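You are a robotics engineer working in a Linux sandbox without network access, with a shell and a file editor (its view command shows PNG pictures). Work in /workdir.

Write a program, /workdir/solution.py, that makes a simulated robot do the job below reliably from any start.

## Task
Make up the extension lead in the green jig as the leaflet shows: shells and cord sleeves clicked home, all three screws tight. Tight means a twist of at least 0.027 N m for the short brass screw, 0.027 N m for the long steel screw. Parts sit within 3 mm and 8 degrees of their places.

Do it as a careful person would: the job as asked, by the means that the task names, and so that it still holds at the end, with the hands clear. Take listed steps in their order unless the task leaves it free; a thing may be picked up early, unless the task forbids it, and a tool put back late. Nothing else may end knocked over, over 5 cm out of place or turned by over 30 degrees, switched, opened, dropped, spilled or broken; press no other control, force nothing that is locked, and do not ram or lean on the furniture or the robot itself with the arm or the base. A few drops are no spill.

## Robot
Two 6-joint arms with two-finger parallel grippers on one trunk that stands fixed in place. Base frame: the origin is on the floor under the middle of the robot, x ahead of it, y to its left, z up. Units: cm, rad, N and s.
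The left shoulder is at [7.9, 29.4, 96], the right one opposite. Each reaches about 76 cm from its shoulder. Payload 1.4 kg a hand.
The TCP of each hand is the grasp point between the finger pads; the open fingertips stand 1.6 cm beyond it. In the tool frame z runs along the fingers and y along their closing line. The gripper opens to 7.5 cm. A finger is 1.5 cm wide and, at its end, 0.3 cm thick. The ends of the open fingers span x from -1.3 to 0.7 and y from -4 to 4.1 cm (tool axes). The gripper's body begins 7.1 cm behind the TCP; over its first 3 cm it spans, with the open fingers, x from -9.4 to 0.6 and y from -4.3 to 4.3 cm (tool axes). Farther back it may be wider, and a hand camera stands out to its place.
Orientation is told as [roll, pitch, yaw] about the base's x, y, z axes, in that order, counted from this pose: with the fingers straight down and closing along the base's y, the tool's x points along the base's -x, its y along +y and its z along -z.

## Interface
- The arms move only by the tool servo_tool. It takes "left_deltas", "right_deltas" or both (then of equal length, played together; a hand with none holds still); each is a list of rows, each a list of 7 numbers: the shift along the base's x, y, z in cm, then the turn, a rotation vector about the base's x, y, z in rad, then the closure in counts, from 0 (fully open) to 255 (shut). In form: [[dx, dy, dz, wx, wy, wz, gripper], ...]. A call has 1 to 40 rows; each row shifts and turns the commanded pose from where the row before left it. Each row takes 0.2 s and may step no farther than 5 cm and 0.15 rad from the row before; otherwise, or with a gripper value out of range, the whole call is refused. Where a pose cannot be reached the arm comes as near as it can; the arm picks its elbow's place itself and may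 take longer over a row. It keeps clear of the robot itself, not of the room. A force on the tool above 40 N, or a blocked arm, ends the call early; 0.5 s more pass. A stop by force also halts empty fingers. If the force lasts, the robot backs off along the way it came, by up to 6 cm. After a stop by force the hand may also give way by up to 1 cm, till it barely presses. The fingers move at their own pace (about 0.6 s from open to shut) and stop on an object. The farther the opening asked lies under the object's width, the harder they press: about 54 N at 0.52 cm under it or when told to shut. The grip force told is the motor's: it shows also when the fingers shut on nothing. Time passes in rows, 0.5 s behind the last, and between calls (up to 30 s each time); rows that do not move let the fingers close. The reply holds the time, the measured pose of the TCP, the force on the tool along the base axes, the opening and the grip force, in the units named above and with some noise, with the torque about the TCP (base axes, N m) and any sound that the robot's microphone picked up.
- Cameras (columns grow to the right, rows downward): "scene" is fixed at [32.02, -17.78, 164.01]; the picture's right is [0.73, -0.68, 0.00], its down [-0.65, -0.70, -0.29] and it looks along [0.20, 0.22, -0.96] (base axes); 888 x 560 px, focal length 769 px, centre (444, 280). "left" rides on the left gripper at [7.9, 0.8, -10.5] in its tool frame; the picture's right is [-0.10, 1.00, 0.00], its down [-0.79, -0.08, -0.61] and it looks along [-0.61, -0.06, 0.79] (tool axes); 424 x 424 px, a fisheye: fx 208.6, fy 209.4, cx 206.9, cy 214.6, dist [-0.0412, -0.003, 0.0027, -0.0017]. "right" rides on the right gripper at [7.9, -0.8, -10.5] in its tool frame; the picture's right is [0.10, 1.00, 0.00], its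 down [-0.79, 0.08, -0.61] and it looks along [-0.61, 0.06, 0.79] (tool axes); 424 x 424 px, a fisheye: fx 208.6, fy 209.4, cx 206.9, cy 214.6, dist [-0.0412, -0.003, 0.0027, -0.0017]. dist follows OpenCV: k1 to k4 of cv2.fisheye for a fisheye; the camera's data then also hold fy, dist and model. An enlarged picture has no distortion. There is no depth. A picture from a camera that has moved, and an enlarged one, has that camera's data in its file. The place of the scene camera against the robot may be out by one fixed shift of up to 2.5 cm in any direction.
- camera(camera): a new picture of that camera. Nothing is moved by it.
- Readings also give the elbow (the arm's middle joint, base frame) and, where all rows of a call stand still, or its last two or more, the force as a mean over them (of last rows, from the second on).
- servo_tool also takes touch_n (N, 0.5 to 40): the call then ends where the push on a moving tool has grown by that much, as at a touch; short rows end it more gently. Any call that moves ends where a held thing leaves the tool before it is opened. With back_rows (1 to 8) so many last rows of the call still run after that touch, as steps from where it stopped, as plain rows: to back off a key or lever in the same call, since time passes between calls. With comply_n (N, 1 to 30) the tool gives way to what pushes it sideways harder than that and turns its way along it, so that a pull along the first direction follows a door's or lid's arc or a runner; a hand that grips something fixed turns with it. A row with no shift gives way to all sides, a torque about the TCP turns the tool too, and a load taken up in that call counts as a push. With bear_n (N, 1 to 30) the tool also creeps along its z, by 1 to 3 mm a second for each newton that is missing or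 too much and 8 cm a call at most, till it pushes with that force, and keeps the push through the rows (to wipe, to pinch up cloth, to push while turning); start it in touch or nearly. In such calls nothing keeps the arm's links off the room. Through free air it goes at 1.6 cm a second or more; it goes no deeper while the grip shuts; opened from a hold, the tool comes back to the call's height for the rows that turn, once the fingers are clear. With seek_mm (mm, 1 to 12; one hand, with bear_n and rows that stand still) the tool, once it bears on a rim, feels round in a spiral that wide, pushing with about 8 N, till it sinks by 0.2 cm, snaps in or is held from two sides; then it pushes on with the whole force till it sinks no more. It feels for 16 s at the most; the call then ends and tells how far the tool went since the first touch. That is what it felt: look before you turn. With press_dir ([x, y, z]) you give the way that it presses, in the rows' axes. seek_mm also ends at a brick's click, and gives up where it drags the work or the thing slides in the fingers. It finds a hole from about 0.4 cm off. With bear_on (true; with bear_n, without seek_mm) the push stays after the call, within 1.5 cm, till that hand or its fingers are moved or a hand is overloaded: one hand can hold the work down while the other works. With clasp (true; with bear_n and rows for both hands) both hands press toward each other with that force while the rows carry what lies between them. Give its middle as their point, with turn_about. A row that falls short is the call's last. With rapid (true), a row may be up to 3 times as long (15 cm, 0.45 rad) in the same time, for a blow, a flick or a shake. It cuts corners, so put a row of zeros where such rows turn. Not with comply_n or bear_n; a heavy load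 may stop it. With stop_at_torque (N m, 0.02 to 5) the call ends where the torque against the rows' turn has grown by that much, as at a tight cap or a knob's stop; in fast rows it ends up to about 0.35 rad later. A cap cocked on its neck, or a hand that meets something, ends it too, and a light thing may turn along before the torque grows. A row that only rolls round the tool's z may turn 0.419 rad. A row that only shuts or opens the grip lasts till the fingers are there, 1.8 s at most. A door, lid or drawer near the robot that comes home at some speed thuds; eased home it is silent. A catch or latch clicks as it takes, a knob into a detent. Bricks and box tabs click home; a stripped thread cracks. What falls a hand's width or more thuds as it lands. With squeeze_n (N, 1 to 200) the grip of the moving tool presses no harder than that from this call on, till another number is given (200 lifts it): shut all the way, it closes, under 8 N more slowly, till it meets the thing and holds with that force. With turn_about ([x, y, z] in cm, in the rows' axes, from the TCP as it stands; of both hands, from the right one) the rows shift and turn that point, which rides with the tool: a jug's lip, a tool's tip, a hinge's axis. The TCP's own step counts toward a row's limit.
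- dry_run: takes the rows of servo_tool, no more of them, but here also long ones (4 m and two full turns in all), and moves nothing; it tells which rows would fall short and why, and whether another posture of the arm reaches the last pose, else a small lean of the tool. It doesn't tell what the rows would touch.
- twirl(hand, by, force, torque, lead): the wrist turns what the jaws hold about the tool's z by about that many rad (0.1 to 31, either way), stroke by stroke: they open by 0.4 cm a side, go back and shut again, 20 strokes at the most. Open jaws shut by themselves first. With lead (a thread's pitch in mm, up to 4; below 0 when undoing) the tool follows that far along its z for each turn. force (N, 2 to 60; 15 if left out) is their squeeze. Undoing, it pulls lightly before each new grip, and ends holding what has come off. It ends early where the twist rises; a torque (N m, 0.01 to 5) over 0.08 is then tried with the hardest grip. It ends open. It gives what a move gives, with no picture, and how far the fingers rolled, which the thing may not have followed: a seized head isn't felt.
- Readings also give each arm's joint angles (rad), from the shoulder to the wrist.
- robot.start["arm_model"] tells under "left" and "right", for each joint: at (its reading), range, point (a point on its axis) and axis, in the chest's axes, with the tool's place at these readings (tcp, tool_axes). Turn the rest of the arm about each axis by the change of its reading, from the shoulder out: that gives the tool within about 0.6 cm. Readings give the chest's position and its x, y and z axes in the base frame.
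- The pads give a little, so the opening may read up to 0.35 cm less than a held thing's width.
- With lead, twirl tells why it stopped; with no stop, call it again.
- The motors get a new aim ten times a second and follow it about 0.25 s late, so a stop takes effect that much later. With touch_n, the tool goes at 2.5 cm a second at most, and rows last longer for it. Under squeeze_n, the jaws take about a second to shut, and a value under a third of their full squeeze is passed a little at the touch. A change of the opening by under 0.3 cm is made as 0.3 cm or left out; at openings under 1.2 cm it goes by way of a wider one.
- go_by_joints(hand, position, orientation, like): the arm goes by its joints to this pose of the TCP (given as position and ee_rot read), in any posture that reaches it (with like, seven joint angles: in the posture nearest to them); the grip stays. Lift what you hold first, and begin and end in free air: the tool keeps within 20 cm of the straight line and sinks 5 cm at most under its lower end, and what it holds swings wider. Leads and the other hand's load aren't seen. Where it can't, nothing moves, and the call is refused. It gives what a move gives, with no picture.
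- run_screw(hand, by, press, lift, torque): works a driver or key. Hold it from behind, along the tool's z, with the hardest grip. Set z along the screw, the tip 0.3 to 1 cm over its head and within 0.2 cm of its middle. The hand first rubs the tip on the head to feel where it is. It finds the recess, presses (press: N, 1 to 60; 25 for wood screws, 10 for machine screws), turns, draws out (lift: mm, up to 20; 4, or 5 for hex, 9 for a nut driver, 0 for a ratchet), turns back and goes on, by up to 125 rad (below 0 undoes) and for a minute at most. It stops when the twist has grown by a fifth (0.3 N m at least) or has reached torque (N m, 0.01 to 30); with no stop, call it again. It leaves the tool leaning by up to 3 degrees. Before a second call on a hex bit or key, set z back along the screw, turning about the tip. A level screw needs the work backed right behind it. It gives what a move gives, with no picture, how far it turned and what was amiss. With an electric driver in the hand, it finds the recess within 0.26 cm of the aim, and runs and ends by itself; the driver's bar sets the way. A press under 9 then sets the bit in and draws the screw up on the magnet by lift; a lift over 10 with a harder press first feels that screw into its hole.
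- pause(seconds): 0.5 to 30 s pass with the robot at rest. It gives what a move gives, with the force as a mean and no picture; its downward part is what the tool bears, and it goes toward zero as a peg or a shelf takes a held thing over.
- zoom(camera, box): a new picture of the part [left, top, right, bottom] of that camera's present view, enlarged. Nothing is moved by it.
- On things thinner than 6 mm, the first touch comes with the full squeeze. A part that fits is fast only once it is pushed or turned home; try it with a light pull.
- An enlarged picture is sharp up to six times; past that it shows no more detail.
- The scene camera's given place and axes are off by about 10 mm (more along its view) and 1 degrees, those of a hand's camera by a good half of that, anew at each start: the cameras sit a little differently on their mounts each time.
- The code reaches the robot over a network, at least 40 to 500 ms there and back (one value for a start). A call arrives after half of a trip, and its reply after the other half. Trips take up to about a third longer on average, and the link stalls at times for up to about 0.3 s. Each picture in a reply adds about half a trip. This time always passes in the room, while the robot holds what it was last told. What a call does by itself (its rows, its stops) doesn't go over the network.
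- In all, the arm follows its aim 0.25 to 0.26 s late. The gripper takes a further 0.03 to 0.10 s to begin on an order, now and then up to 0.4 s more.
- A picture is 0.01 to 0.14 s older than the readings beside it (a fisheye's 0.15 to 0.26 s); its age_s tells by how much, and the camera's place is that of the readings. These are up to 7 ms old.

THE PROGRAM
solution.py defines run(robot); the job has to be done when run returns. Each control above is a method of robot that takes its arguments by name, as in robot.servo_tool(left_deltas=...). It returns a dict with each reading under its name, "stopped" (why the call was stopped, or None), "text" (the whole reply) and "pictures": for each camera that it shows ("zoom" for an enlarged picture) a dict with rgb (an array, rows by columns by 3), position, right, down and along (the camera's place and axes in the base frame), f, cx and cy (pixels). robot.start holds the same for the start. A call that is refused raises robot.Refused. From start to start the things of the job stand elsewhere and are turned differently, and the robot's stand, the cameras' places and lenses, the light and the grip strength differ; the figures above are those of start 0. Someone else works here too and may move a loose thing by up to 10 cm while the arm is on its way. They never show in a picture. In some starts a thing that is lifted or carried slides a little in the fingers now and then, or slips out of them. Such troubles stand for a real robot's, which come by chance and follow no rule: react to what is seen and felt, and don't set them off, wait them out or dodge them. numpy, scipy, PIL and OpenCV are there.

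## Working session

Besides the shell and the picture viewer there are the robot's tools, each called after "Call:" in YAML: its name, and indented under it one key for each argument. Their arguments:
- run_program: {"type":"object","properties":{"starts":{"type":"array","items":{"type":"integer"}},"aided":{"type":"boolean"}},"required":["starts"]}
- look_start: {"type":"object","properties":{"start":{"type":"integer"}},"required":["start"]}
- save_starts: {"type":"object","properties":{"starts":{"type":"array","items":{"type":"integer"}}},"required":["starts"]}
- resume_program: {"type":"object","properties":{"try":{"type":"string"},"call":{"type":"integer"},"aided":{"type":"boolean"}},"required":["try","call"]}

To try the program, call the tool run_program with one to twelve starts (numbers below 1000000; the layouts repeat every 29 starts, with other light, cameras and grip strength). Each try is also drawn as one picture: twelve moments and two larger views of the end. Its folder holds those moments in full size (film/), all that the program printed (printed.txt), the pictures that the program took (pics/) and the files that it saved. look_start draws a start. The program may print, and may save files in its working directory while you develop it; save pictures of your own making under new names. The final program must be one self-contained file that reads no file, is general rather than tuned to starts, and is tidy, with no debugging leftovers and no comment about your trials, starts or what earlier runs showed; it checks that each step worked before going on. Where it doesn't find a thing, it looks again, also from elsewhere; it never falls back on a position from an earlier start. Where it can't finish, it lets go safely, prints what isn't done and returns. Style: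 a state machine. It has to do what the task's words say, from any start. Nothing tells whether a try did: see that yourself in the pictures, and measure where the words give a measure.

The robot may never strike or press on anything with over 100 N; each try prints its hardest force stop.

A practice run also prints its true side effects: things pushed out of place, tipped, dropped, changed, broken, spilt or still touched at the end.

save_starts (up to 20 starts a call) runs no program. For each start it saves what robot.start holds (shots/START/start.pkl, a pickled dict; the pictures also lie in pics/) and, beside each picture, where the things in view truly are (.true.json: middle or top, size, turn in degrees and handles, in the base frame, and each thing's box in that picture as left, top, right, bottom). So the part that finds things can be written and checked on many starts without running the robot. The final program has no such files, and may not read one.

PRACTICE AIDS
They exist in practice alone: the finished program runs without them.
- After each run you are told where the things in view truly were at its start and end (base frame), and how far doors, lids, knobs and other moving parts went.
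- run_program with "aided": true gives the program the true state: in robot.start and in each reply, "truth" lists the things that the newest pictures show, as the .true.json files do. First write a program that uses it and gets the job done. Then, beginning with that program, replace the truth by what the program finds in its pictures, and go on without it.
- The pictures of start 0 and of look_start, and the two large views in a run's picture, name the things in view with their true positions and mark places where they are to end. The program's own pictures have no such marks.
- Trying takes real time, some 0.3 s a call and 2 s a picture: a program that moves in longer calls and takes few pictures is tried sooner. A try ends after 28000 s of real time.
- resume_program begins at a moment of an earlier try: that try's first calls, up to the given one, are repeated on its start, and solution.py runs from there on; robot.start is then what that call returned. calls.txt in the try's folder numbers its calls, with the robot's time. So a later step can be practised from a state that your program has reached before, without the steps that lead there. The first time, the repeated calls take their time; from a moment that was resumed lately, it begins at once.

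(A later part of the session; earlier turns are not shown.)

```bash
cd /workdir; cat src/plan.py
```

```text
from passing import *

# ---------------------------------------------------------------- choosing grips and ways

MAP_CORNER, MAP_CELL = np.array([-60.0, -22.0]), 0.2
PASS_COST, STAGE_COST = 0.8, 1.6

Shove = namedtuple("Shove", "body way on_top arm T point")


class Goal:
    """The seats of a part on another body, the heights above them at which it may be let go, and how wide the fingers open then."""

    def __init__(self, onto, seats, drops, snug):
        self.onto, self.seats, self.drops = onto, seats, np.arange(drops[0], drops[1] + 0.01, 0.1)
        self.margins = MARGINS + (0.1,) * snug


def reach(arm, P, grip):
    """What a grip on a part at P costs at the least."""
    return np.inf if grip.T[:3, 2] @ P[2, :3] > -0.4 else strain(arm, P @ grip.T, raised(P @ grip.T, HOVER))


class Planner(Passing):
    def heights(self, *but):
        """A function that tells the height of the highest known thing at each point."""
        grid = np.full((220, 500), TABLE_Z, np.float32)
        pieces = [apply(b.world, piece) for b in self.obstacles(self.room, *but) for piece in b.solid.pieces]
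        for corners in sorted(pieces, key=lambda c: c[:, 2].max()):
            outline = cv2.convexHull(np.round((corners[:, :2] - MAP_CORNER) / MAP_CELL).astype(np.int32))
            cv2.fillConvexPoly(grid, outline, float(corners[:, 2].max()))

        def height(points):
            cells = np.clip(np.round((np.asarray(points)[..., :2] - MAP_CORNER) / MAP_CELL).astype(int), 0, (499, 219))
            return grid[cells[..., 1], cells[..., 0]]
        return height

    def stages(self, part, R, count=5):
        """Poses, each with a cost, in which the part could lie, resting like that, free and level on the board or (but for screws) the jig."""
        height, rest = self.heights(part), lying(part.kind, R)
        half = apply(rest, part.solid.corners).max(0)[:2]
        grid = np.array(list(product(*(np.linspace(-1, 1, int(4 * h) + 8) for h in half), [0])))
        spots = np.array(list(product(np.arange(*(9, 20) if part.corded else (-29, 4.1), 0.5), np.arange(-9, 6.1, 0.5), [0])))
        spots[:, 2] = height(spots)
        spots = spots[(np.abs(spots[:, 2]) < 0.1) | (np.abs(spots[:, 2] - JIG_CLEAR) < 0.1 * ("screw" not in part.kind))]

        def levels(size, yaw):
            return height(spots[:, None] + (grid * np.r_[size, 0]) @ rz(yaw).T) - spots[:, 2:]

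        poses = []
        for yaw in np.radians(np.arange(0, 1 if part.corded else 180, 30)):
            around = [levels(half + margin, yaw) for margin in (0.3, 0.7, 1.1, 1.5)]
            room = sum((level.max(1) < 0.05) * (0.5 + 0.5 * (level.min(1) > -0.05)) for level in around)
            room *= np.abs(levels(np.maximum(0.7 * half, np.minimum(half + 0.6, 1.2)), yaw)).max(1) < 0.05
            cost, taken = 0.3 * (4 - room) + 0.2 * (spots[:, 2] < 1) + 0.04 * np.maximum(spots[:, 1], 0), []
            for k in np.argsort(cost)[:np.count_nonzero(room)]:
                if room[k] and len(taken) < count and all(np.linalg.norm(spots[k] - spot) > 14 / np.sqrt(count) for spot in taken):
                    taken.append(spots[k])
                    poses += [(cost[k], pose(rz(yaw + turn), spots[k]) @ rest) for turn in (0, np.pi)]
        return [(cost, P) for cost, P in poses if P[0, 0] > 0.5 or not part.corded]

    def set_down(self, arm):
        """Lay the held part on a free place, however it lies between the fingers."""
        part, options = arm.held, []
        places = sorted(self.stages(part, rests(part.kind)[0]), key=lambda place: place[0])[:40:2]
        for (cost, P), yaw, pitch in product(places, np.radians(np.arange(0, 360, 45)), PITCHES):
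            T = pose(rz(yaw) @ DOWN @ ry(pitch))
            corners = [apply(*pair) for pair in ((T @ part.T, part.solid.corners), (T, FINGERS[1].corners))]
            middle, ground = apply(T @ part.T, part.solid.middle), apply(P, part.solid.corners)[:, 2].min()
            lowest = np.vstack(corners)[:, 2].min()
            T = shift(*(apply(P, part.solid.middle) - middle)[:2], ground + 0.2 - lowest) @ T
            if (T @ part.T)[0, 0] > 0.6 or not part.corded:
                options.append((cost + middle[2] - lowest, T))

        def judge(item):
            cost, T = item
            cost += strain(arm, T, raised(T, HOVER))
            return cost < np.inf and gap(arm.solids(T, arm.width + 1.2, True), self.obstacles(), 0.1) >= 0.1 and (cost, T)

        T = cheapest([(option[0], option) for option in options], judge)[1]
        if T is None:
            raise Stuck("there is no place for the %s" % part.kind)
        self.go(arm, raised(T, HOVER))
        arm.set_on(T, within=0.25)
        self.let_go(arm, arm.width + 1.2)

    def any_hold(self, part, seed):
        """A Hold with which to take a part out of an awkward place or posture, or None; another seed favours other holds."""
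        def judge(pair):
            hold = self.hold(pair[0], part, part.world, pair[1], PICK_DROPS + (0.14, 0.2))
            return hold and (hold.cost + pair[1].cost + random.uniform(0, 0.15 * seed), hold)

        random = np.random.default_rng(seed)
        pairs = product(self.arms.values(), GRIPS[part.kind] + list(rough_grips(part.solid, part.world)))
        return cheapest([(grip.cost + reach(arm, part.world, grip), (arm, grip)) for arm, grip in pairs], judge, patience=6)[1]

    def cramp(self, part):
        """A cost for what stands round a part, and for there being no hold on it."""
        height, corners = self.heights(part), apply(part.world, part.solid.outline[::len(part.solid.outline) // 30])
        around = np.array([rz(k * np.pi / 4)[0] * margin for k in range(8) for margin in (0.3, 0.6, 0.9, 1.2)])
        held = any(self.hold(arm, part, part.world, grip, PICK_DROPS[-1:]) for arm, grip in product(self.arms.values(), GRIPS[part.kind]))
        return 6 * np.mean(height(corners[:, None] + around) > corners[:, 2].min() + 0.15) + 1.5 * (not held)

    def shover(self, body, way, steps, ground):
        """The cost and a Shove that takes a body through the steps: by a fingertip behind it, or else by one that bears on it."""
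        def fits_at(arm, T):
            room = min(gap(arm.solids(raised(T, z), 0.0), things + [body] * (not on_top), 0.2) for z in (0.15 * (not on_top), 0.8))
            return room > 0.03 and min(room, *(gap(arm.solids(step @ T, 0.0), things, 0.2) for step in steps[2::2]))

        things, points, across = self.obstacles(body), apply(body.world, body.solid.outline), np.cross(UP, way)
        turns, length = np.arctan2(way[1], way[0]) + np.radians([90, 180, 270]), steps[-1][:3, 3] @ way
        back, on_top = np.r_[body.middle[:2], ground + 0.06] + way * ((points - body.middle) @ way).min(), False
        for aside, behind in product((0, 0.3, -0.3, 0.55, -0.55), (0.55, 0.9)):
            cost, how = self.fingertip(back + aside * across - behind * way, turns, fits_at, WIDE)
            if how is not None:
                return 0.3 * cost + 0.5 * abs(aside), Shove(body, way * (length + behind - 0.3), on_top, *how)
        on_top = True
        for ahead, aside in product((0, 0.15, 0.3), (0, 0.4, -0.4, 0.8, -0.8)):
            spot = body.middle + aside * across + ahead * way
            under = points[(np.abs((points - spot) @ way) < 0.2) & (np.abs((points - spot) @ across) < 0.4)]
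            if len(under) and under[:, 2].max() > body.middle[2] + 0.1:
                cost, how = self.fingertip(np.r_[spot[:2], under[:, 2].max()], turns, fits_at)
                if how is not None:
                    return 0.4 * length + 0.3 * cost + 0.5 * abs(aside) + ahead, Shove(body, way * length, on_top, *how)
        return np.inf, None

    def best_shove(self, part, loose):
        """The Shove of a part, or of a loose one beside it, that makes most room round the part; or None."""
        def judge(item):
            cost, body, way, steps = item
            extra, shove = self.shover(body, way, steps, height(body.middle))
            return shove and (cost + extra, shove)

        options, height = [], self.heights(*loose)
        for body in (b for b in loose if b is part or gap([(part.world, part.solid)], [b], 1.0) < 1.0):
            start, things = body.T, self.obstacles(body)
            along = start[:3, 2] if "screw" in body.kind else start[:3, 0]
            for turn, length in product(np.arange(8) * np.pi / 4, (0.6, 1.5, 2.7, 4.2)):
                way = rz(turn) @ unit(along * (1, 1, 0))
                steps = [shift(*t * way + 0.12 * UP) for t in np.arange(0, length + 0.1, 0.3)]
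                rooms = [gap([(step @ start, body.solid)], things, 0.1) for step in steps]
                track = body.middle + np.outer(np.arange(0.3, length + 0.4, 0.3), way)
                if min(rooms) > rooms[0] - 0.03 and np.ptp(height(track)) < 0.1 and track[-1, 1] > min(TABLE_EDGE + 0.6, track[0, 1]):
                    body.T = shift(*length * way) @ start
                    cost = self.cramp(part) + 0.08 * length + 0.3 * abs(np.sin(2 * turn))
                    options.append((cost, (cost, body, way, steps)))
                    body.T = start
        return cheapest(options, judge, patience=3)[1]

    def shove(self, body, way, on_top, arm, T, point):
        """Slide a body over the ground with the shut fingers."""
        self.note("shove", body.kind, way, on_top, arm.side, T[:3, 0], T[:3, 2])
        T = self.come_over(arm, T, point, body)
        idle = arm.lower(raised(T, -0.4 if on_top else -0.1), point)
        arm.nudge((0.55 if on_top else 1) * idle * UP, step=0.5)
        T = shift(*(T - arm.T)[:2, 3], 0) @ arm.T
        for share in np.linspace(0, 1, int(np.linalg.norm(way) / 0.6) + 2)[1:]:
            arm.settle(shift(*share * way) @ T, point, within=(0.15, 0.15, 0.1), angle=0.04, tries=6 if on_top else 2)
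        lag = arm.base[:3, :3] @ (arm.command - arm.read)[:3, 3]
        arm.nudge(-max(0.4, lag @ unit(way)) * unit(way))
        arm.rise(HOVER)
        body.T = shift(*way / 2) @ body.T


class Route:
    """Finds the cheapest way for a part to its goal: with one grip, from hand to hand, or by laying it down between."""

    def __init__(self, cell, part, goal):
        self.cell, self.part, self.goal = cell, part, goal
        self.pairs = list(product(cell.arms.values(), GRIPS[part.kind]))
        self.finish, self.passing, self.least, self.stages = map(cache, (self.finish, self.passing, self.least, self.stages))

    def least(self, arm, grip):
        return min(reach(arm, self.goal.onto.world @ seat, grip) for seat in self.goal.seats)

    def bound(self, arm, grip):
        return min(self.least(arm, grip), PASS_COST + 0.5)

    def finish(self, arm, grip):
        """The cost, and the Hold and the seat, for seating the part with this grip."""
        def judge(seat):
            hold = self.cell.hold(arm, self.part, self.goal.onto.world @ seat, grip, self.goal.drops, self.goal.margins)
            return hold and (hold.cost, (hold, seat))

        return cheapest([(reach(arm, self.goal.onto.world @ seat, grip), seat) for seat in self.goal.seats], judge)

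    def passing(self, giver, give, need=0.27):
        """The cost and the Meeting for passing the part to a grip with which the other hand can seat it."""
        taker = self.cell.other(giver)

        def judge(item):
            grip, S = item
            cost = PASS_COST + grip.cost + self.finish(taker, grip)[0]
            meeting = cost < np.inf and self.cell.meeting(self.part, giver, give, Grip(S @ grip.T, grip.width), need)
            return meeting and (cost + meeting.cost, meeting)

        options = [(PASS_COST + 0.5 + grip.cost + self.least(taker, grip) + 0.5 * abs((S @ grip.T)[:3, 2] @ give.T[:3, 2]), (grip, S))
                   for grip, S in product(GRIPS[self.part.kind], likenesses(self.part.kind))]
        return cheapest(options, judge)

    def relaying(self, giver, give):
        """The cost and the Meeting for passing the part to a grip with which the other hand can lay it down upright."""
        def judge(grip):
            meeting = self.cell.meeting(self.part, giver, give, grip, 0.27)
            return meeting and (PASS_COST + grip.cost + meeting.cost + self.laying(self.cell.other(giver), grip)[0], meeting)

        return cheapest([(grip.cost, grip) for grip in GRIPS[self.part.kind] if grip.T[2, 2] < -0.8], judge, patience=2)

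    def onward(self, arm, grip):
        cost = self.finish(arm, grip)[0]
        return cost if cost < PASS_COST + 1 else min(cost, self.passing(arm, grip)[0])

    def taking(self, P):
        """The cost and the Hold for taking the part at P, so that it need not be laid down again."""
        def judge(pair):
            hold = self.cell.hold(pair[0], self.part, P, pair[1], PICK_DROPS)
            return hold and (hold.cost + pair[1].cost + self.onward(*pair), hold)

        options = [(grip.cost + reach(arm, P, grip), (arm, grip)) for arm, grip in self.pairs]
        return cheapest([(cost + self.bound(*pair), pair) for cost, pair in options if cost < np.inf], judge)

    def stages(self, k):
        """Places where the part could lie in its k-th way, each with a lower bound of what it costs from there."""
        for count, dearest in ((5, 1.2), (16, np.inf))[:1 + (k == 0)]:
            found = []
            for cost, P in self.cell.stages(self.part, rests(self.part.kind)[k], count):
                options = [(grip.cost + reach(arm, P, grip), (arm, grip)) for arm, grip in self.pairs if grip.cost < dearest]
                options = [(own + self.bound(*pair), (own, pair)) for own, pair in options if own < np.inf]
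                found.append((cost, cheapest(options, lambda item: (item[0] + self.onward(*item[1]), item))[0], P))
            if any(ahead < np.inf for _, ahead, _ in found):
                break
        return found

    def laying(self, arm, grip, limit=np.inf):
        """The cost, and the Hold and the part's pose, for laying it down from this grip where it can be taken better."""
        def judge(item):
            cost, P, S = item
            hold = self.cell.hold(arm, self.part, P @ S, grip, np.arange(0, 0.7, 0.1))
            return hold and (STAGE_COST + cost + hold.cost + self.taking(P)[0], (hold, P @ S))

        options = []
        for k, R in enumerate(rests(self.part.kind)):
            S = min(likenesses(self.part.kind), key=lambda S: (R @ S[:3, :3] @ grip.T[:3, 2])[2])
            if (R @ S[:3, :3] @ grip.T[:3, 2])[2] < -0.5:
                options += [(STAGE_COST + cost + ahead + reach(arm, P @ S, grip), (cost, P, S)) for cost, ahead, P in self.stages(k)]
        return cheapest(options, judge, limit, 3)

    def first_hold(self):
        """The cost, and the Hold with which to take the part where it lies (or None)."""
        P = self.part.world
        cost, best = self.taking(P)
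        if cost > STAGE_COST + 0.8:
            holds = []
            for arm in self.cell.arms.values():
                options = sorted(((grip.cost + reach(arm, P, grip), grip) for grip in GRIPS[self.part.kind]), key=lambda o: o[0])
                holds += islice(filter(None, (self.cell.hold(arm, self.part, P, grip, PICK_DROPS) for bound, grip in options if bound < np.inf)), 3)
            for hold in holds:
                own = hold.cost + hold.grip.cost
                cost, best = min((cost, best), (own + self.laying(hold.arm, hold.grip, cost - own)[0], hold), key=lambda o: o[0])
            for hold in holds * (best is None):
                cost, best = min((cost, best), (hold.cost + hold.grip.cost + self.relaying(hold.arm, hold.grip)[0], hold), key=lambda o: o[0])
        self.cell.note("route", self.part.kind, cost)
        return cost, best

    def next_step(self, arm):
        """What to do with the held part: ("SEAT", (Hold, seat)), ("PASS", Meeting) or ("LAY", (Hold, pose))."""
        present, meant = arm.present_grip(), arm.meant_grip
        near = np.linalg.norm(twist(inv(meant.T) @ present.T) * (1, 1, 1, 2, 2, 2)) < 0.25
        for grip in [meant, present][::1 if near else -1]:
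            cost, how = self.finish(arm, grip)
            steps = [("SEAT", cost + (how is not None and reach(arm, self.goal.onto.world @ how[1], present)), how)]
            if steps[0][1] > PASS_COST + 2:
                steps.append(("PASS", *self.passing(arm, grip, 0.27 if grip is meant else 0.15)))
                steps.append(("LAY", *self.laying(arm, grip, min(step[1] for step in steps) - 0.7)))
            if all(step[1] == np.inf for step in steps):
                steps.append(("PASS", *self.relaying(arm, grip)))
            name, cost, how = min(steps, key=lambda step: step[1])
            self.cell.note("step", name, cost, near)
            if cost < np.inf:
                return name, how
        raise Stuck("the %s cannot be taken on as it is held" % self.part.kind)
```

```bash
cd /workdir; cat src/job.py; cat src/grips.py
```

```text
from driving import *

# ---------------------------------------------------------------- the job, as a state machine

Step = namedtuple("Step", "kind onto seats mouth drops spots push", defaults=[(), 0])
POLES = (POLE_Y, -POLE_Y)
BLOCK, PLUG, BLOCK_LID, PLUG_LID = "cream lower shell", "white lower shell", "cream upper shell", "white upper shell"
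Spot = namedtuple("Spot", "place turns pitches opening", defaults=[range(0, 360, 30), WIDE[:5], 0.0])

# A sleeve's neck lies in a notch that is too narrow for both fingers: one finger presses it, or the corner of both from inside.
NECK_SPOTS = [*[Spot((x, 0, 0.14), (0, 180), WIDE[:3], 3.2) for x in (-0.75, -0.6)], Spot((-1.15, 0, 0.12), (0, 180), WIDE[3:5])]

# A part begins to enter at the mouth's height above its seat, is pushed so hard while it is still held,
# is let go within the drops above the seat, and is pressed at the spots till it clicks.
LEAFLET = [
    Step(BLOCK, "jig", [(0, BLOCK_Y, JIG_TOP)], 1.4, (0.1, 0.7), [Spot((x, 0, z)) for x, z in ((-0.3, 0.2), (0.9, 0.89), (-0.6, 0.2))]),
    Step(PLUG, "jig", [(PLUG_X, PLUG_Y, JIG_TOP)], 1.2, (0.1, 0.6), [Spot((x, 0, z)) for x, z in ((PLUG_SCREW, 0.68), (0.5, 0.15))]),
    *[Step("prong", PLUG, [(-2.25, y, 0.55) for y in POLES], 0.5, (0, 0.2))] * 2,
    *[Step("rail", BLOCK, [(RAIL_X, y, 0.75) for y in POLES], 0.7, (0, 0.3))] * 2,
    Step("black sleeve", BLOCK, [(5.02, 0, 0.86)], 0.5, (0.1, 0.3), NECK_SPOTS, 21),
    Step("white sleeve", PLUG, [(2.07, 0, 0.66)], 0.5, (0.1, 0.3), NECK_SPOTS),
    Step(BLOCK_LID, BLOCK, [(0, 0, BLOCK_SEAM)], 0.6, (0, 0.4), [Spot((x, 0, 1.13)) for x in (-0.3, 0.3, 1.9, -1.9)]),
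    Step(PLUG_LID, PLUG, [(0, 0, PLUG_SEAM)], 0.5, (0, 0.3), [Spot((x, 0, 0.66)) for x in (0.15, -0.2, 0.8, -1.1)]),
    *[Step("steel screw", BLOCK_LID, [(x, 0, 1.37) for x in BLOCK_SCREWS], 1.56, (0.44, 0.64))] * 2,
    Step("brass screw", PLUG_LID, [(PLUG_SCREW, 0, 0.9)], 1.2, (0.3, 0.6)),
]
SCATTERED = ((BLOCK_LID, 1), ("rail", 2), ("prong", 2), ("brass screw", 1), ("steel screw", 2))
LESSONS = (("right", [(0, 0, 0), (12, 0, 0), (-12, -3, 0), (0, 0, 0)]), ("left", [(-14, -3, 0), (-26, -3, 0), (-4, -3, 0), (-20, -4, 0)]))
SCATTER, TROUBLES_PER_STEP = np.array([-24.0, -2.0, 0.0]), 10

State = Enum("State", "REGISTER LEARN SURVEY NEXT FIND FREE PICK ROUTE PASS LAY SEAT CHECK PRESS DRAG FETCH TIGHTEN STOW RESTORE RECOVER FINISH END")


class Job(Driving):
    def __init__(self, robot):
        super().__init__(robot)
        self.todo, self.seated, self.tight = list(LEAFLET), [], []
        self.part = self.grip = self.route = self.how = self.seat = self.trouble = self.failed = None
        self.unregistered, self.unlearnt, self.unsurveyed, self.overview = list(SIDES), list(LESSONS), list(SCATTERED), []
        self.troubles, self.heard, self.jammed, self.stowed, self.state = 0, 0, False, True, State.REGISTER

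    def run(self):
        while self.state is not State.END:
            self.note("state", self.state.name)
            try:
                self.state = getattr(self, "on_" + self.state.name.lower())()
            except Exception as trouble:
                self.note("trouble", trouble)
                self.trouble, self.failed, self.troubles = trouble, self.state, self.troubles + 1
                given_up = State.END if self.failed is State.FINISH else State.FINISH
                self.state = given_up if self.troubles > TROUBLES_PER_STEP or self.failed is State.FINISH else State.RECOVER

    @property
    def holder(self):
        return next((arm for arm in self.arms.values() if arm.held is not None), None)

    @property
    def wanted(self):
        return self.todo[0].kind if self.todo else "screwdriver"

    @property
    def slack_screws(self):
        return [part for part in self.seated if part.kind.endswith("screw") and part not in self.tight]

    def loose(self, kind):
        return [part for part in self.parts if part.kind == kind and part not in self.seated]

    def goal(self):
        step = self.todo[0]
        onto = next(body for body in [self.jig] + self.seated if body.kind == step.onto)
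        taken = [part.T[:3, 3] for part in self.seated if part.parent is onto]
        free = [seat for seat in step.seats if all(np.linalg.norm(place - seat) > 0.7 for place in taken)]
        return Goal(onto, [shift(*seat) @ S for seat in free for S in likenesses(step.kind)], step.drops, step.push > 0)

    def onward(self):
        """The state that takes up the work from where it stands."""
        for pending, state in ((self.unregistered, State.REGISTER), (self.unlearnt, State.LEARN), (self.unsurveyed, State.SURVEY)):
            if pending:
                return state
        if self.part is None and (self.todo or self.slack_screws) and self.drag_needed() is not None:
            return State.DRAG
        if self.todo:
            return State.PICK if self.holder is None else State.ROUTE
        if self.slack_screws:
            return State.FETCH
        if not self.stowed:
            return State.FETCH if self.holder is None else State.STOW
        return State.RESTORE if np.linalg.norm(self.dragged) > 1.5 else State.FINISH

    def sits(self, part, seat):
        """Whether a part of the present step lies in a seat, or as far in it as it goes before it is pressed."""
        step, P = self.todo[0], self.goal().onto.world @ seat
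        off = twist(inv(P) @ part.world)
        if part.kind.endswith("screw"):
            return np.linalg.norm(apply(inv(P) @ part.world, (0, 0, -0.5))[:2]) < 0.2 and off[2] < 0.2 and part.world[2, 2] > 0.985
        if part.corded:
            return np.hypot(*off[:2]) < 0.2 and off[2] < 0.45 and np.linalg.norm(off[3:]) < 0.3 and abs(off[5]) < (0.1 if step.push else 0.15)
        if step.spots:
            return np.hypot(*off[:2]) < 0.25 and off[2] < 0.55 and np.linalg.norm(off[3:]) < 0.15
        return np.hypot(*off[:2]) < 0.2 and part.proud(P) < 0.23 and np.linalg.norm(off[3:]) < 0.2

    def step_done(self):
        if self.part.kind.endswith("screw"):
            self.part.T = self.seat
        self.seated.append(self.part)
        self.todo.pop(0)
        return State.NEXT

    # ---- states

    def on_register(self):
        arm = self.arms[self.unregistered[0]]
        self.other(arm).follow([PARKED])
        self.register(arm)
        self.unregistered.pop(0)
        if not self.unregistered:
            self.parts = [Part(kind, T).doubt((0.05, 0.05, 0.03, 0.01, 0.01, 0.01)) for kind, T in HOMES.items()]
        return State.NEXT

    def on_learn(self):
        side, points = self.unlearnt[0]
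        if not self.learn_arm(self.arms[side], points):
            self.unregistered.append(side)
            raise Stuck("the %s camera does not know the board again" % side)
        if len(self.unlearnt) == 1:
            for arm in self.arms.values():
                self.calibrate_fingers(arm)
        self.unlearnt.pop(0)
        return State.NEXT

    def on_survey(self):
        kind, count = self.unsurveyed[0]
        self.overview = self.overview or self.scan([tile for tile in TILES if -45 < tile[0] < 0 and tile[1] < 7])
        self.locate(kind, self.overview, count - len(self.loose(kind)))
        self.unsurveyed.pop(0)
        return State.NEXT

    def on_next(self):
        self.part, self.troubles, self.heard, self.berth = self.holder and self.holder.held, 0, self.clicks, BERTH
        return self.onward()

    def on_find(self):
        """Look for a part of the present step: on its rest, then in widening rings round where it was last seen."""
        if self.wanted in HOMES and self.examine([Part(self.wanted, HOMES[self.wanted]).doubt((0.2, 0.2, 0.1, 0.03, 0.03, 0.1))]):
            return self.onward()
        distances = np.linalg.norm((TILES - self.last_seen.get(self.wanted, SCATTER))[:, :2], axis=1)
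        for near, far in ((-1, 7), (7, 15), (15, 28), (28, np.inf)):
            if self.locate(self.wanted, self.scan([tile for tile, d in zip(TILES, distances) if near < d <= far])):
                return self.onward()
        raise Stuck("no %s is to be seen" % self.wanted)

    def on_pick(self):
        goal, parts = self.goal(), self.loose(self.todo[0].kind)
        for part, seat in product(parts, goal.seats):
            if self.sits(part, seat) and not self.jammed:
                self.part, self.seat = part, seat
                part.attach(goal.onto)
                return State.CHECK
        if not parts:
            return State.FIND
        for part in parts:
            part.face_up()
        routes = [Route(self, part, goal) for part in [part for part in parts if gap([(part.world, part.solid)], [goal.onto], 1.0) < 1.0] or parts]
        _, hold, self.route = min(((*route.first_hold(), route) for route in routes), key=lambda option: option[0])
        self.part = self.route.part
        if hold is None:
            return State.FREE
        self.grip = hold.grip
        self.pick(self.part, hold)
        return State.ROUTE

    def on_free(self):
        """Carry or push a part that cannot be taken on from where it lies to a better place."""
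        self.troubles, self.route, self.grip = self.troubles + 1, None, None
        if self.troubles > TROUBLES_PER_STEP:
            raise Stuck("the fingers cannot get at the %s" % self.part.kind)
        hold = self.any_hold(self.part, self.troubles)
        if hold is not None:
            self.pick(self.part, hold)
            self.set_down(hold.arm)
            self.revisit(self.part)
            return State.PICK
        shove = self.best_shove(self.part, [part for part in self.parts if part not in self.seated and part.kind in GRIPS])
        if shove is None:
            raise Stuck("the fingers cannot get at the %s" % self.part.kind)
        self.shove(*shove)
        self.seek(shove.body)
        return State.PICK

    def on_route(self):
        arm = self.holder
        if self.part.kind.endswith(("screw", "prong")):
            self.inspect(arm)
        self.route = self.route or Route(self, self.part, self.goal())
        name, self.how = self.route.next_step(arm)
        return State[name]

    def on_pass(self):
        self.grip = self.how.grip
        self.hand_over(self.holder, self.how)
        return State.ROUTE

    def on_lay(self):
        hold, place = self.how
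        self.put(hold, self.board, place, 0.6)
        return State.PICK

    def on_seat(self):
        hold, self.seat = self.how
        self.put(hold, self.route.goal.onto, self.seat, self.todo[0].mouth, self.todo[0].push)
        self.route, self.how, self.jammed = None, None, False
        return State.CHECK

    def on_check(self):
        self.note("check", self.part.kind, twist(inv(self.seat) @ self.part.T), self.part.proud(self.goal().onto.world @ self.seat))
        if not self.sits(self.part, self.seat):
            raise Stuck("the %s does not sit in its place" % self.part.kind)
        return State.PRESS if self.todo[0].spots else self.step_done()

    def on_press(self):
        for spot in self.todo[0].spots:
            if self.clicks > self.heard or self.press(self.part, self.seat, spot):
                return self.step_done()
            self.note("pressed", spot.place, twist(inv(self.seat) @ self.part.T))
        self.jammed = True
        raise Stuck("the %s does not click" % self.part.kind)

    def on_drag(self):
        self.drag_jig(self.drag_needed())
        return self.onward()

    def on_fetch(self):
        if self.holder is None:
            self.part = next(iter(self.loose("screwdriver")), None)
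            if self.part is None:
                return State.FIND
            self.stowed = False
            self.fetch_driver(self.part)
        if not self.slack_screws:
            return State.STOW
        if self.holder.side == "left":
            self.pass_driver(self.holder)
        return State.TIGHTEN

    def on_tighten(self):
        screw = self.slack_screws[0]
        self.tighten(screw)
        self.tight.append(screw)
        return State.NEXT

    def on_stow(self):
        if self.holder.side == "right":
            self.pass_driver(self.holder, (0.2, 0, -0.2))
        self.stow_driver()
        if np.linalg.norm(self.part.middle - apply(HOMES["screwdriver"], self.part.solid.middle)) > 1.5:
            raise Stuck("the screwdriver does not stand in its holder")
        self.stowed = True
        return State.NEXT

    def on_restore(self):
        self.drag_jig(-self.dragged)
        return self.onward()

    def on_recover(self):
        """Get the hands clear, see what has become of the part in work, and go on from there."""
        arm, self.route = self.holder, None
        dropped = arm is not None and arm.emptied
        if dropped:
            self.part.attach(None)
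            arm.held = None
        if self.unregistered:
            return State.REGISTER
        for each in self.arms.values():
            self.withdraw(each)
        if isinstance(self.trouble, Crowded):
            self.berth = min(self.berth + 1, BERTH + 2)
        elif self.todo and self.grip is not None:
            shun(self.wanted, self.grip)
        if self.holder is not None and self.todo and (self.failed in (State.ROUTE, State.FREE, State.RECOVER) or self.troubles % 3 == 0):
            self.set_down(self.holder)
        if isinstance(self.trouble, Askew):
            self.pass_driver(self.holder)
        elif self.holder is not None:
            self.park(self.other(self.holder))
            self.inspect(self.holder)
            if self.todo:
                self.holder.meant_grip = self.holder.present_grip()
        elif self.part in self.parts and dropped:
            self.seek(self.part)
        elif self.part in self.parts:
            heights = (0, 0.75 * self.todo[0].mouth) if self.failed in (State.SEAT, State.CHECK, State.PRESS) else ()
            self.revisit(self.part, *[raised(self.goal().onto.world @ self.seat, height) for height in heights])
        return self.onward()

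    def on_finish(self):
        """Let go of what is held, take the hands away, and tell what is not done."""
        for arm in self.arms.values():
            with suppress(Exception):
                if arm.held is not None and not arm.emptied:
                    self.stow_driver() if arm.side == "left" and not self.todo else self.set_down(arm)
        for arm in self.arms.values():
            arm.held = None
            with suppress(Exception):
                self.withdraw(arm)
                self.park(arm)
        undone = ["%s not fitted" % step.kind for step in self.todo] + ["%s not tight" % screw.kind for screw in self.slack_screws]
        undone += ["screwdriver not put back"] * (not self.stowed) + ["jig not put back"] * int(np.linalg.norm(self.dragged) > 1.5)
        print("Not done (%s): %s." % (self.trouble, ", ".join(undone)) if undone else "The extension lead is made up.")
        return State.END


def run(robot):
    Job(robot).run()
from arm import *

# ---------------------------------------------------------------- ways to hold each part

FINGER_OUTLINE = np.array([(EDGE_X, -1.0), (EDGE_X, 1.46), (0.54, TIP_Z), (-0.45, TIP_Z), (-0.95, 1.08)])
PITCHES, STEEP = np.radians([0, -12, 12, -24, 24, -34, 34]), np.radians([-24, -32, -40, -46])
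WIDE = np.radians([0, -12, 12, -24, 24, -36, 34, -48])


def pad_point(pitch, depth):
    """The middle of the finger's pad (tool axes) at that height over the finger's lowest corner."""
    down, side = np.array([-np.sin(pitch), np.cos(pitch)]), np.array([np.cos(pitch), np.sin(pitch)])
    rim = np.vstack([np.linspace(a, b, 40) for a, b in zip(FINGER_OUTLINE[:-1], FINGER_OUTLINE[1:])])
    level = (rim @ down).max() - depth
    under = rim[rim @ down >= level] @ side
    x, z = level * down + (under.min() + under.max()) / 2 * side
    return np.array([x, 0, z])


def pinches(middles, half, across, downs, depth, cost=0.0, pitches=PITCHES, rolls=(0,), flips=(1, -1)):
    """Grips on a block-shaped place of a part; the fingers reach that deep past the face they come in by."""
    axes = {"x": np.eye(3)[0], "y": np.eye(3)[1], "z": np.eye(3)[2]}
    width = 2 * np.dot(half, axes[across])
    for middle, name, flip, roll, pitch in product(middles, downs.split(), flips, np.radians(rolls), pitches):
        y, z = flip * axes[across], axes[name[1]] * (1 if name[0] == "+" else -1)
        reach = max(depth, 0.3 + width / 2 * abs(np.sin(roll))) if roll else depth
        point = middle + z * (0.55 * reach - abs(np.dot(half, z)))
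        R = np.c_[np.cross(y, z), y, z] @ rx(roll) @ ry(pitch)
        yield Grip(pose(R, point - R @ pad_point(pitch, 0.45 * reach)), width, cost + 1.5 * (pitch - 0.1) ** 2 + 9 * abs(roll))


def shell_grips(xs, half, depth):
    middles = [(x, 0, half[2]) for x in xs]
    return [*pinches(middles, half, "y", "-z", depth, rolls=(0, -4, 4, -8, 8, -13, 13)), *pinches(middles, half, "y", "+z", depth, 0.5),
            *pinches(middles, half, "z", "-y +y", 0.9, 0.5)]


def screw_grips(shank, depth):
    head, half = [(0, 0, -0.13)], (0.27, 0.27, 0.13)
    by_shank = [grip for grip in pinches([(0, 0, -shank)], (0.145, 0.145, 0.4), "y", "-x", 0.26) if -0.5 < grip.T[2, 2] < 0.3]
    return [*pinches(head, half, "y", "-z", depth, 0, WIDE, flips=(1,)), *pinches([(0, 0, -0.17)], half, "y", "-x", 0.46, 0, np.radians([-36, -42])),
            *by_shank, *pinches(head, half, "y", "-x", 0.46, 0.5)]


def prong_grips():
    pin, block = [(x, 0, 0.15) for x in (-0.35, -0.6, -0.8)], [(x, 0, 0.0) for x in (1.0, 1.25)]
    grips = [*pinches(pin[:2], (0.6, 0.2, 0.2), "y", "-z +z", 0.34), *pinches(block, (0.35, 0.25, 0.35), "y", "-z +z", 0.52, 0.3),
             *pinches(block, (0.35, 0.25, 0.35), "z", "-y +y", 0.38, 0.3), *pinches(pin, (0.6, 0.2, 0.2), "z", "-y +y", 0.34, 0.4)]
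    for grip in grips:
        pad = apply(grip.T, (0, 0, 1.4))[0]
        grip.cost += 0.25 * (pad < 0.3 and grip.T[0, 0] > 0) + 0.8 * max(0, -0.4 - pad, pad - 1.1)
    return grips


def rail_grips():
    clips, half = [(x, 0, 0.0) for x in (0, -2.8, 2.8)], (0.4, 0.21, 0.555)
    grips = [*pinches(clips, half, "y", "-z +z", 0.4), *pinches(clips, half, "z", "-y +y", 0.33)]
    for grip in grips:
        grip.cost += 0.15 * abs(grip.T[0, 3])
    return grips


def sleeve_grips(leverage):
    """The leverage is the cost of each centimetre between the neck and the grip."""
    half = (0.6, 0.44, 0.45)
    grips = [grip for x in (0.62, 0.9, 1.15) for grip in pinches([(x, 0, 0)], half, "y", "-z", 0.62, leverage * (x - 0.62))]
    return [*grips, *pinches([(1.25, 0, 0)], half, "y", "+z", 0.62, 0.5), *pinches([(1.25, 0, 0)], half, "z", "-y +y", 0.62, 0.5)]


GRIPS = {
    "cream lower shell": [*shell_grips((0, -2.4, 2.4), (0.6, 1.83, 0.45), 0.62),
                          *pinches([(x, 0, 0.45) for x in BLOCK_SCREWS], (0.38, 0.38, 0.45), "x", "-z", 0.5, 0.5, STEEP)],
    "cream upper shell": shell_grips((0, -2.4, 2.4), (0.6, 1.85, 0.565), 0.75),
    "white lower shell": [*shell_grips((-0.55, -0.25), (0.6, 1.37, 0.34), 0.48),
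                          *pinches([(PLUG_SCREW, 0, 0.34)], (0.38, 0.38, 0.34), "x", "-z", 0.38, 0.5, STEEP)],
    "white upper shell": shell_grips((-0.55, -0.25), (0.6, 1.37, 0.34), 0.5),
    "black sleeve": sleeve_grips(3.0), "white sleeve": sleeve_grips(0.0), "prong": prong_grips(), "rail": rail_grips(),
    "steel screw": screw_grips(1.45, 0.42), "brass screw": screw_grips(1.17, 0.38),
    "jig": [*pinches([(x, BLOCK_Y, 2.3) for x in (4.1, -4.1)], (0.2, 2.3, 0.5), "y", "-z", 0.85)],
}


def rough_grips(solid, P):
    """Grips from above, across or along a thing that lies at P in whatever way."""
    points, middle = apply(P, solid.outline), apply(P, solid.middle)
    long = P[:3, np.argmax(solid.high - solid.low)]
    for turn in np.radians([0, 20, -20, 90, 180, 200, 160, 270]):
        frame = pose(rz(np.arctan2(long[1], long[0]) + turn), middle) @ pose(DOWN)
        local = apply(inv(frame), points)
        for x in np.linspace(local[:, 0].min() - 0.2, local[:, 0].max() + 0.2, 9):
            slab = local[np.abs(local[:, 0] - x) < 0.55]
            if len(slab) and np.ptp(slab[:, 0]) > 0.25 and np.ptp(slab[:, 1]) < OPEN - 1.1:
                low, high = slab.min(0), slab.max(0)
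                place, half = np.r_[x, (low + high)[1:] / 2], (high - low) / 2
                for grip in pinches([place], half, "y", "+z", min(1.6 * half[2], 0.9), 0, WIDE, (0, -10, 10), (1,)):
                    yield Grip(inv(P) @ frame @ grip.T, grip.width, grip.cost + abs(x) / solid.radius + 1.5 * abs(np.sin(2 * turn)) + abs(np.sin(turn)), True)


def shun(kind, failed):
    """Make the grips dearer that are like one that has failed."""
    for grip in GRIPS.get(kind, ()):
        if any(np.linalg.norm(twist(inv(S @ grip.T) @ failed.T) * (1, 1, 1, 3, 3, 3)) < 0.6 for S in likenesses(kind)):
            grip.cost += 0.5


# The screwdriver is fetched by its neck from the side, and worked on the roll joint's axis, deep between the fingers.
SIDEWAYS = ry(-1.22) @ DOWN @ rz(np.pi)
FETCHING_GRIP = Grip(pose(SIDEWAYS, (0, 0, 7.4) - SIDEWAYS @ (-0.1, 0, 0.8)), 1.9)
WORKING_GRIP = Grip(pose(DOWN, (0, 0, 13.4) - DOWN @ (-TCP_OFFSET, 0, -5.4)), 1.66)
```

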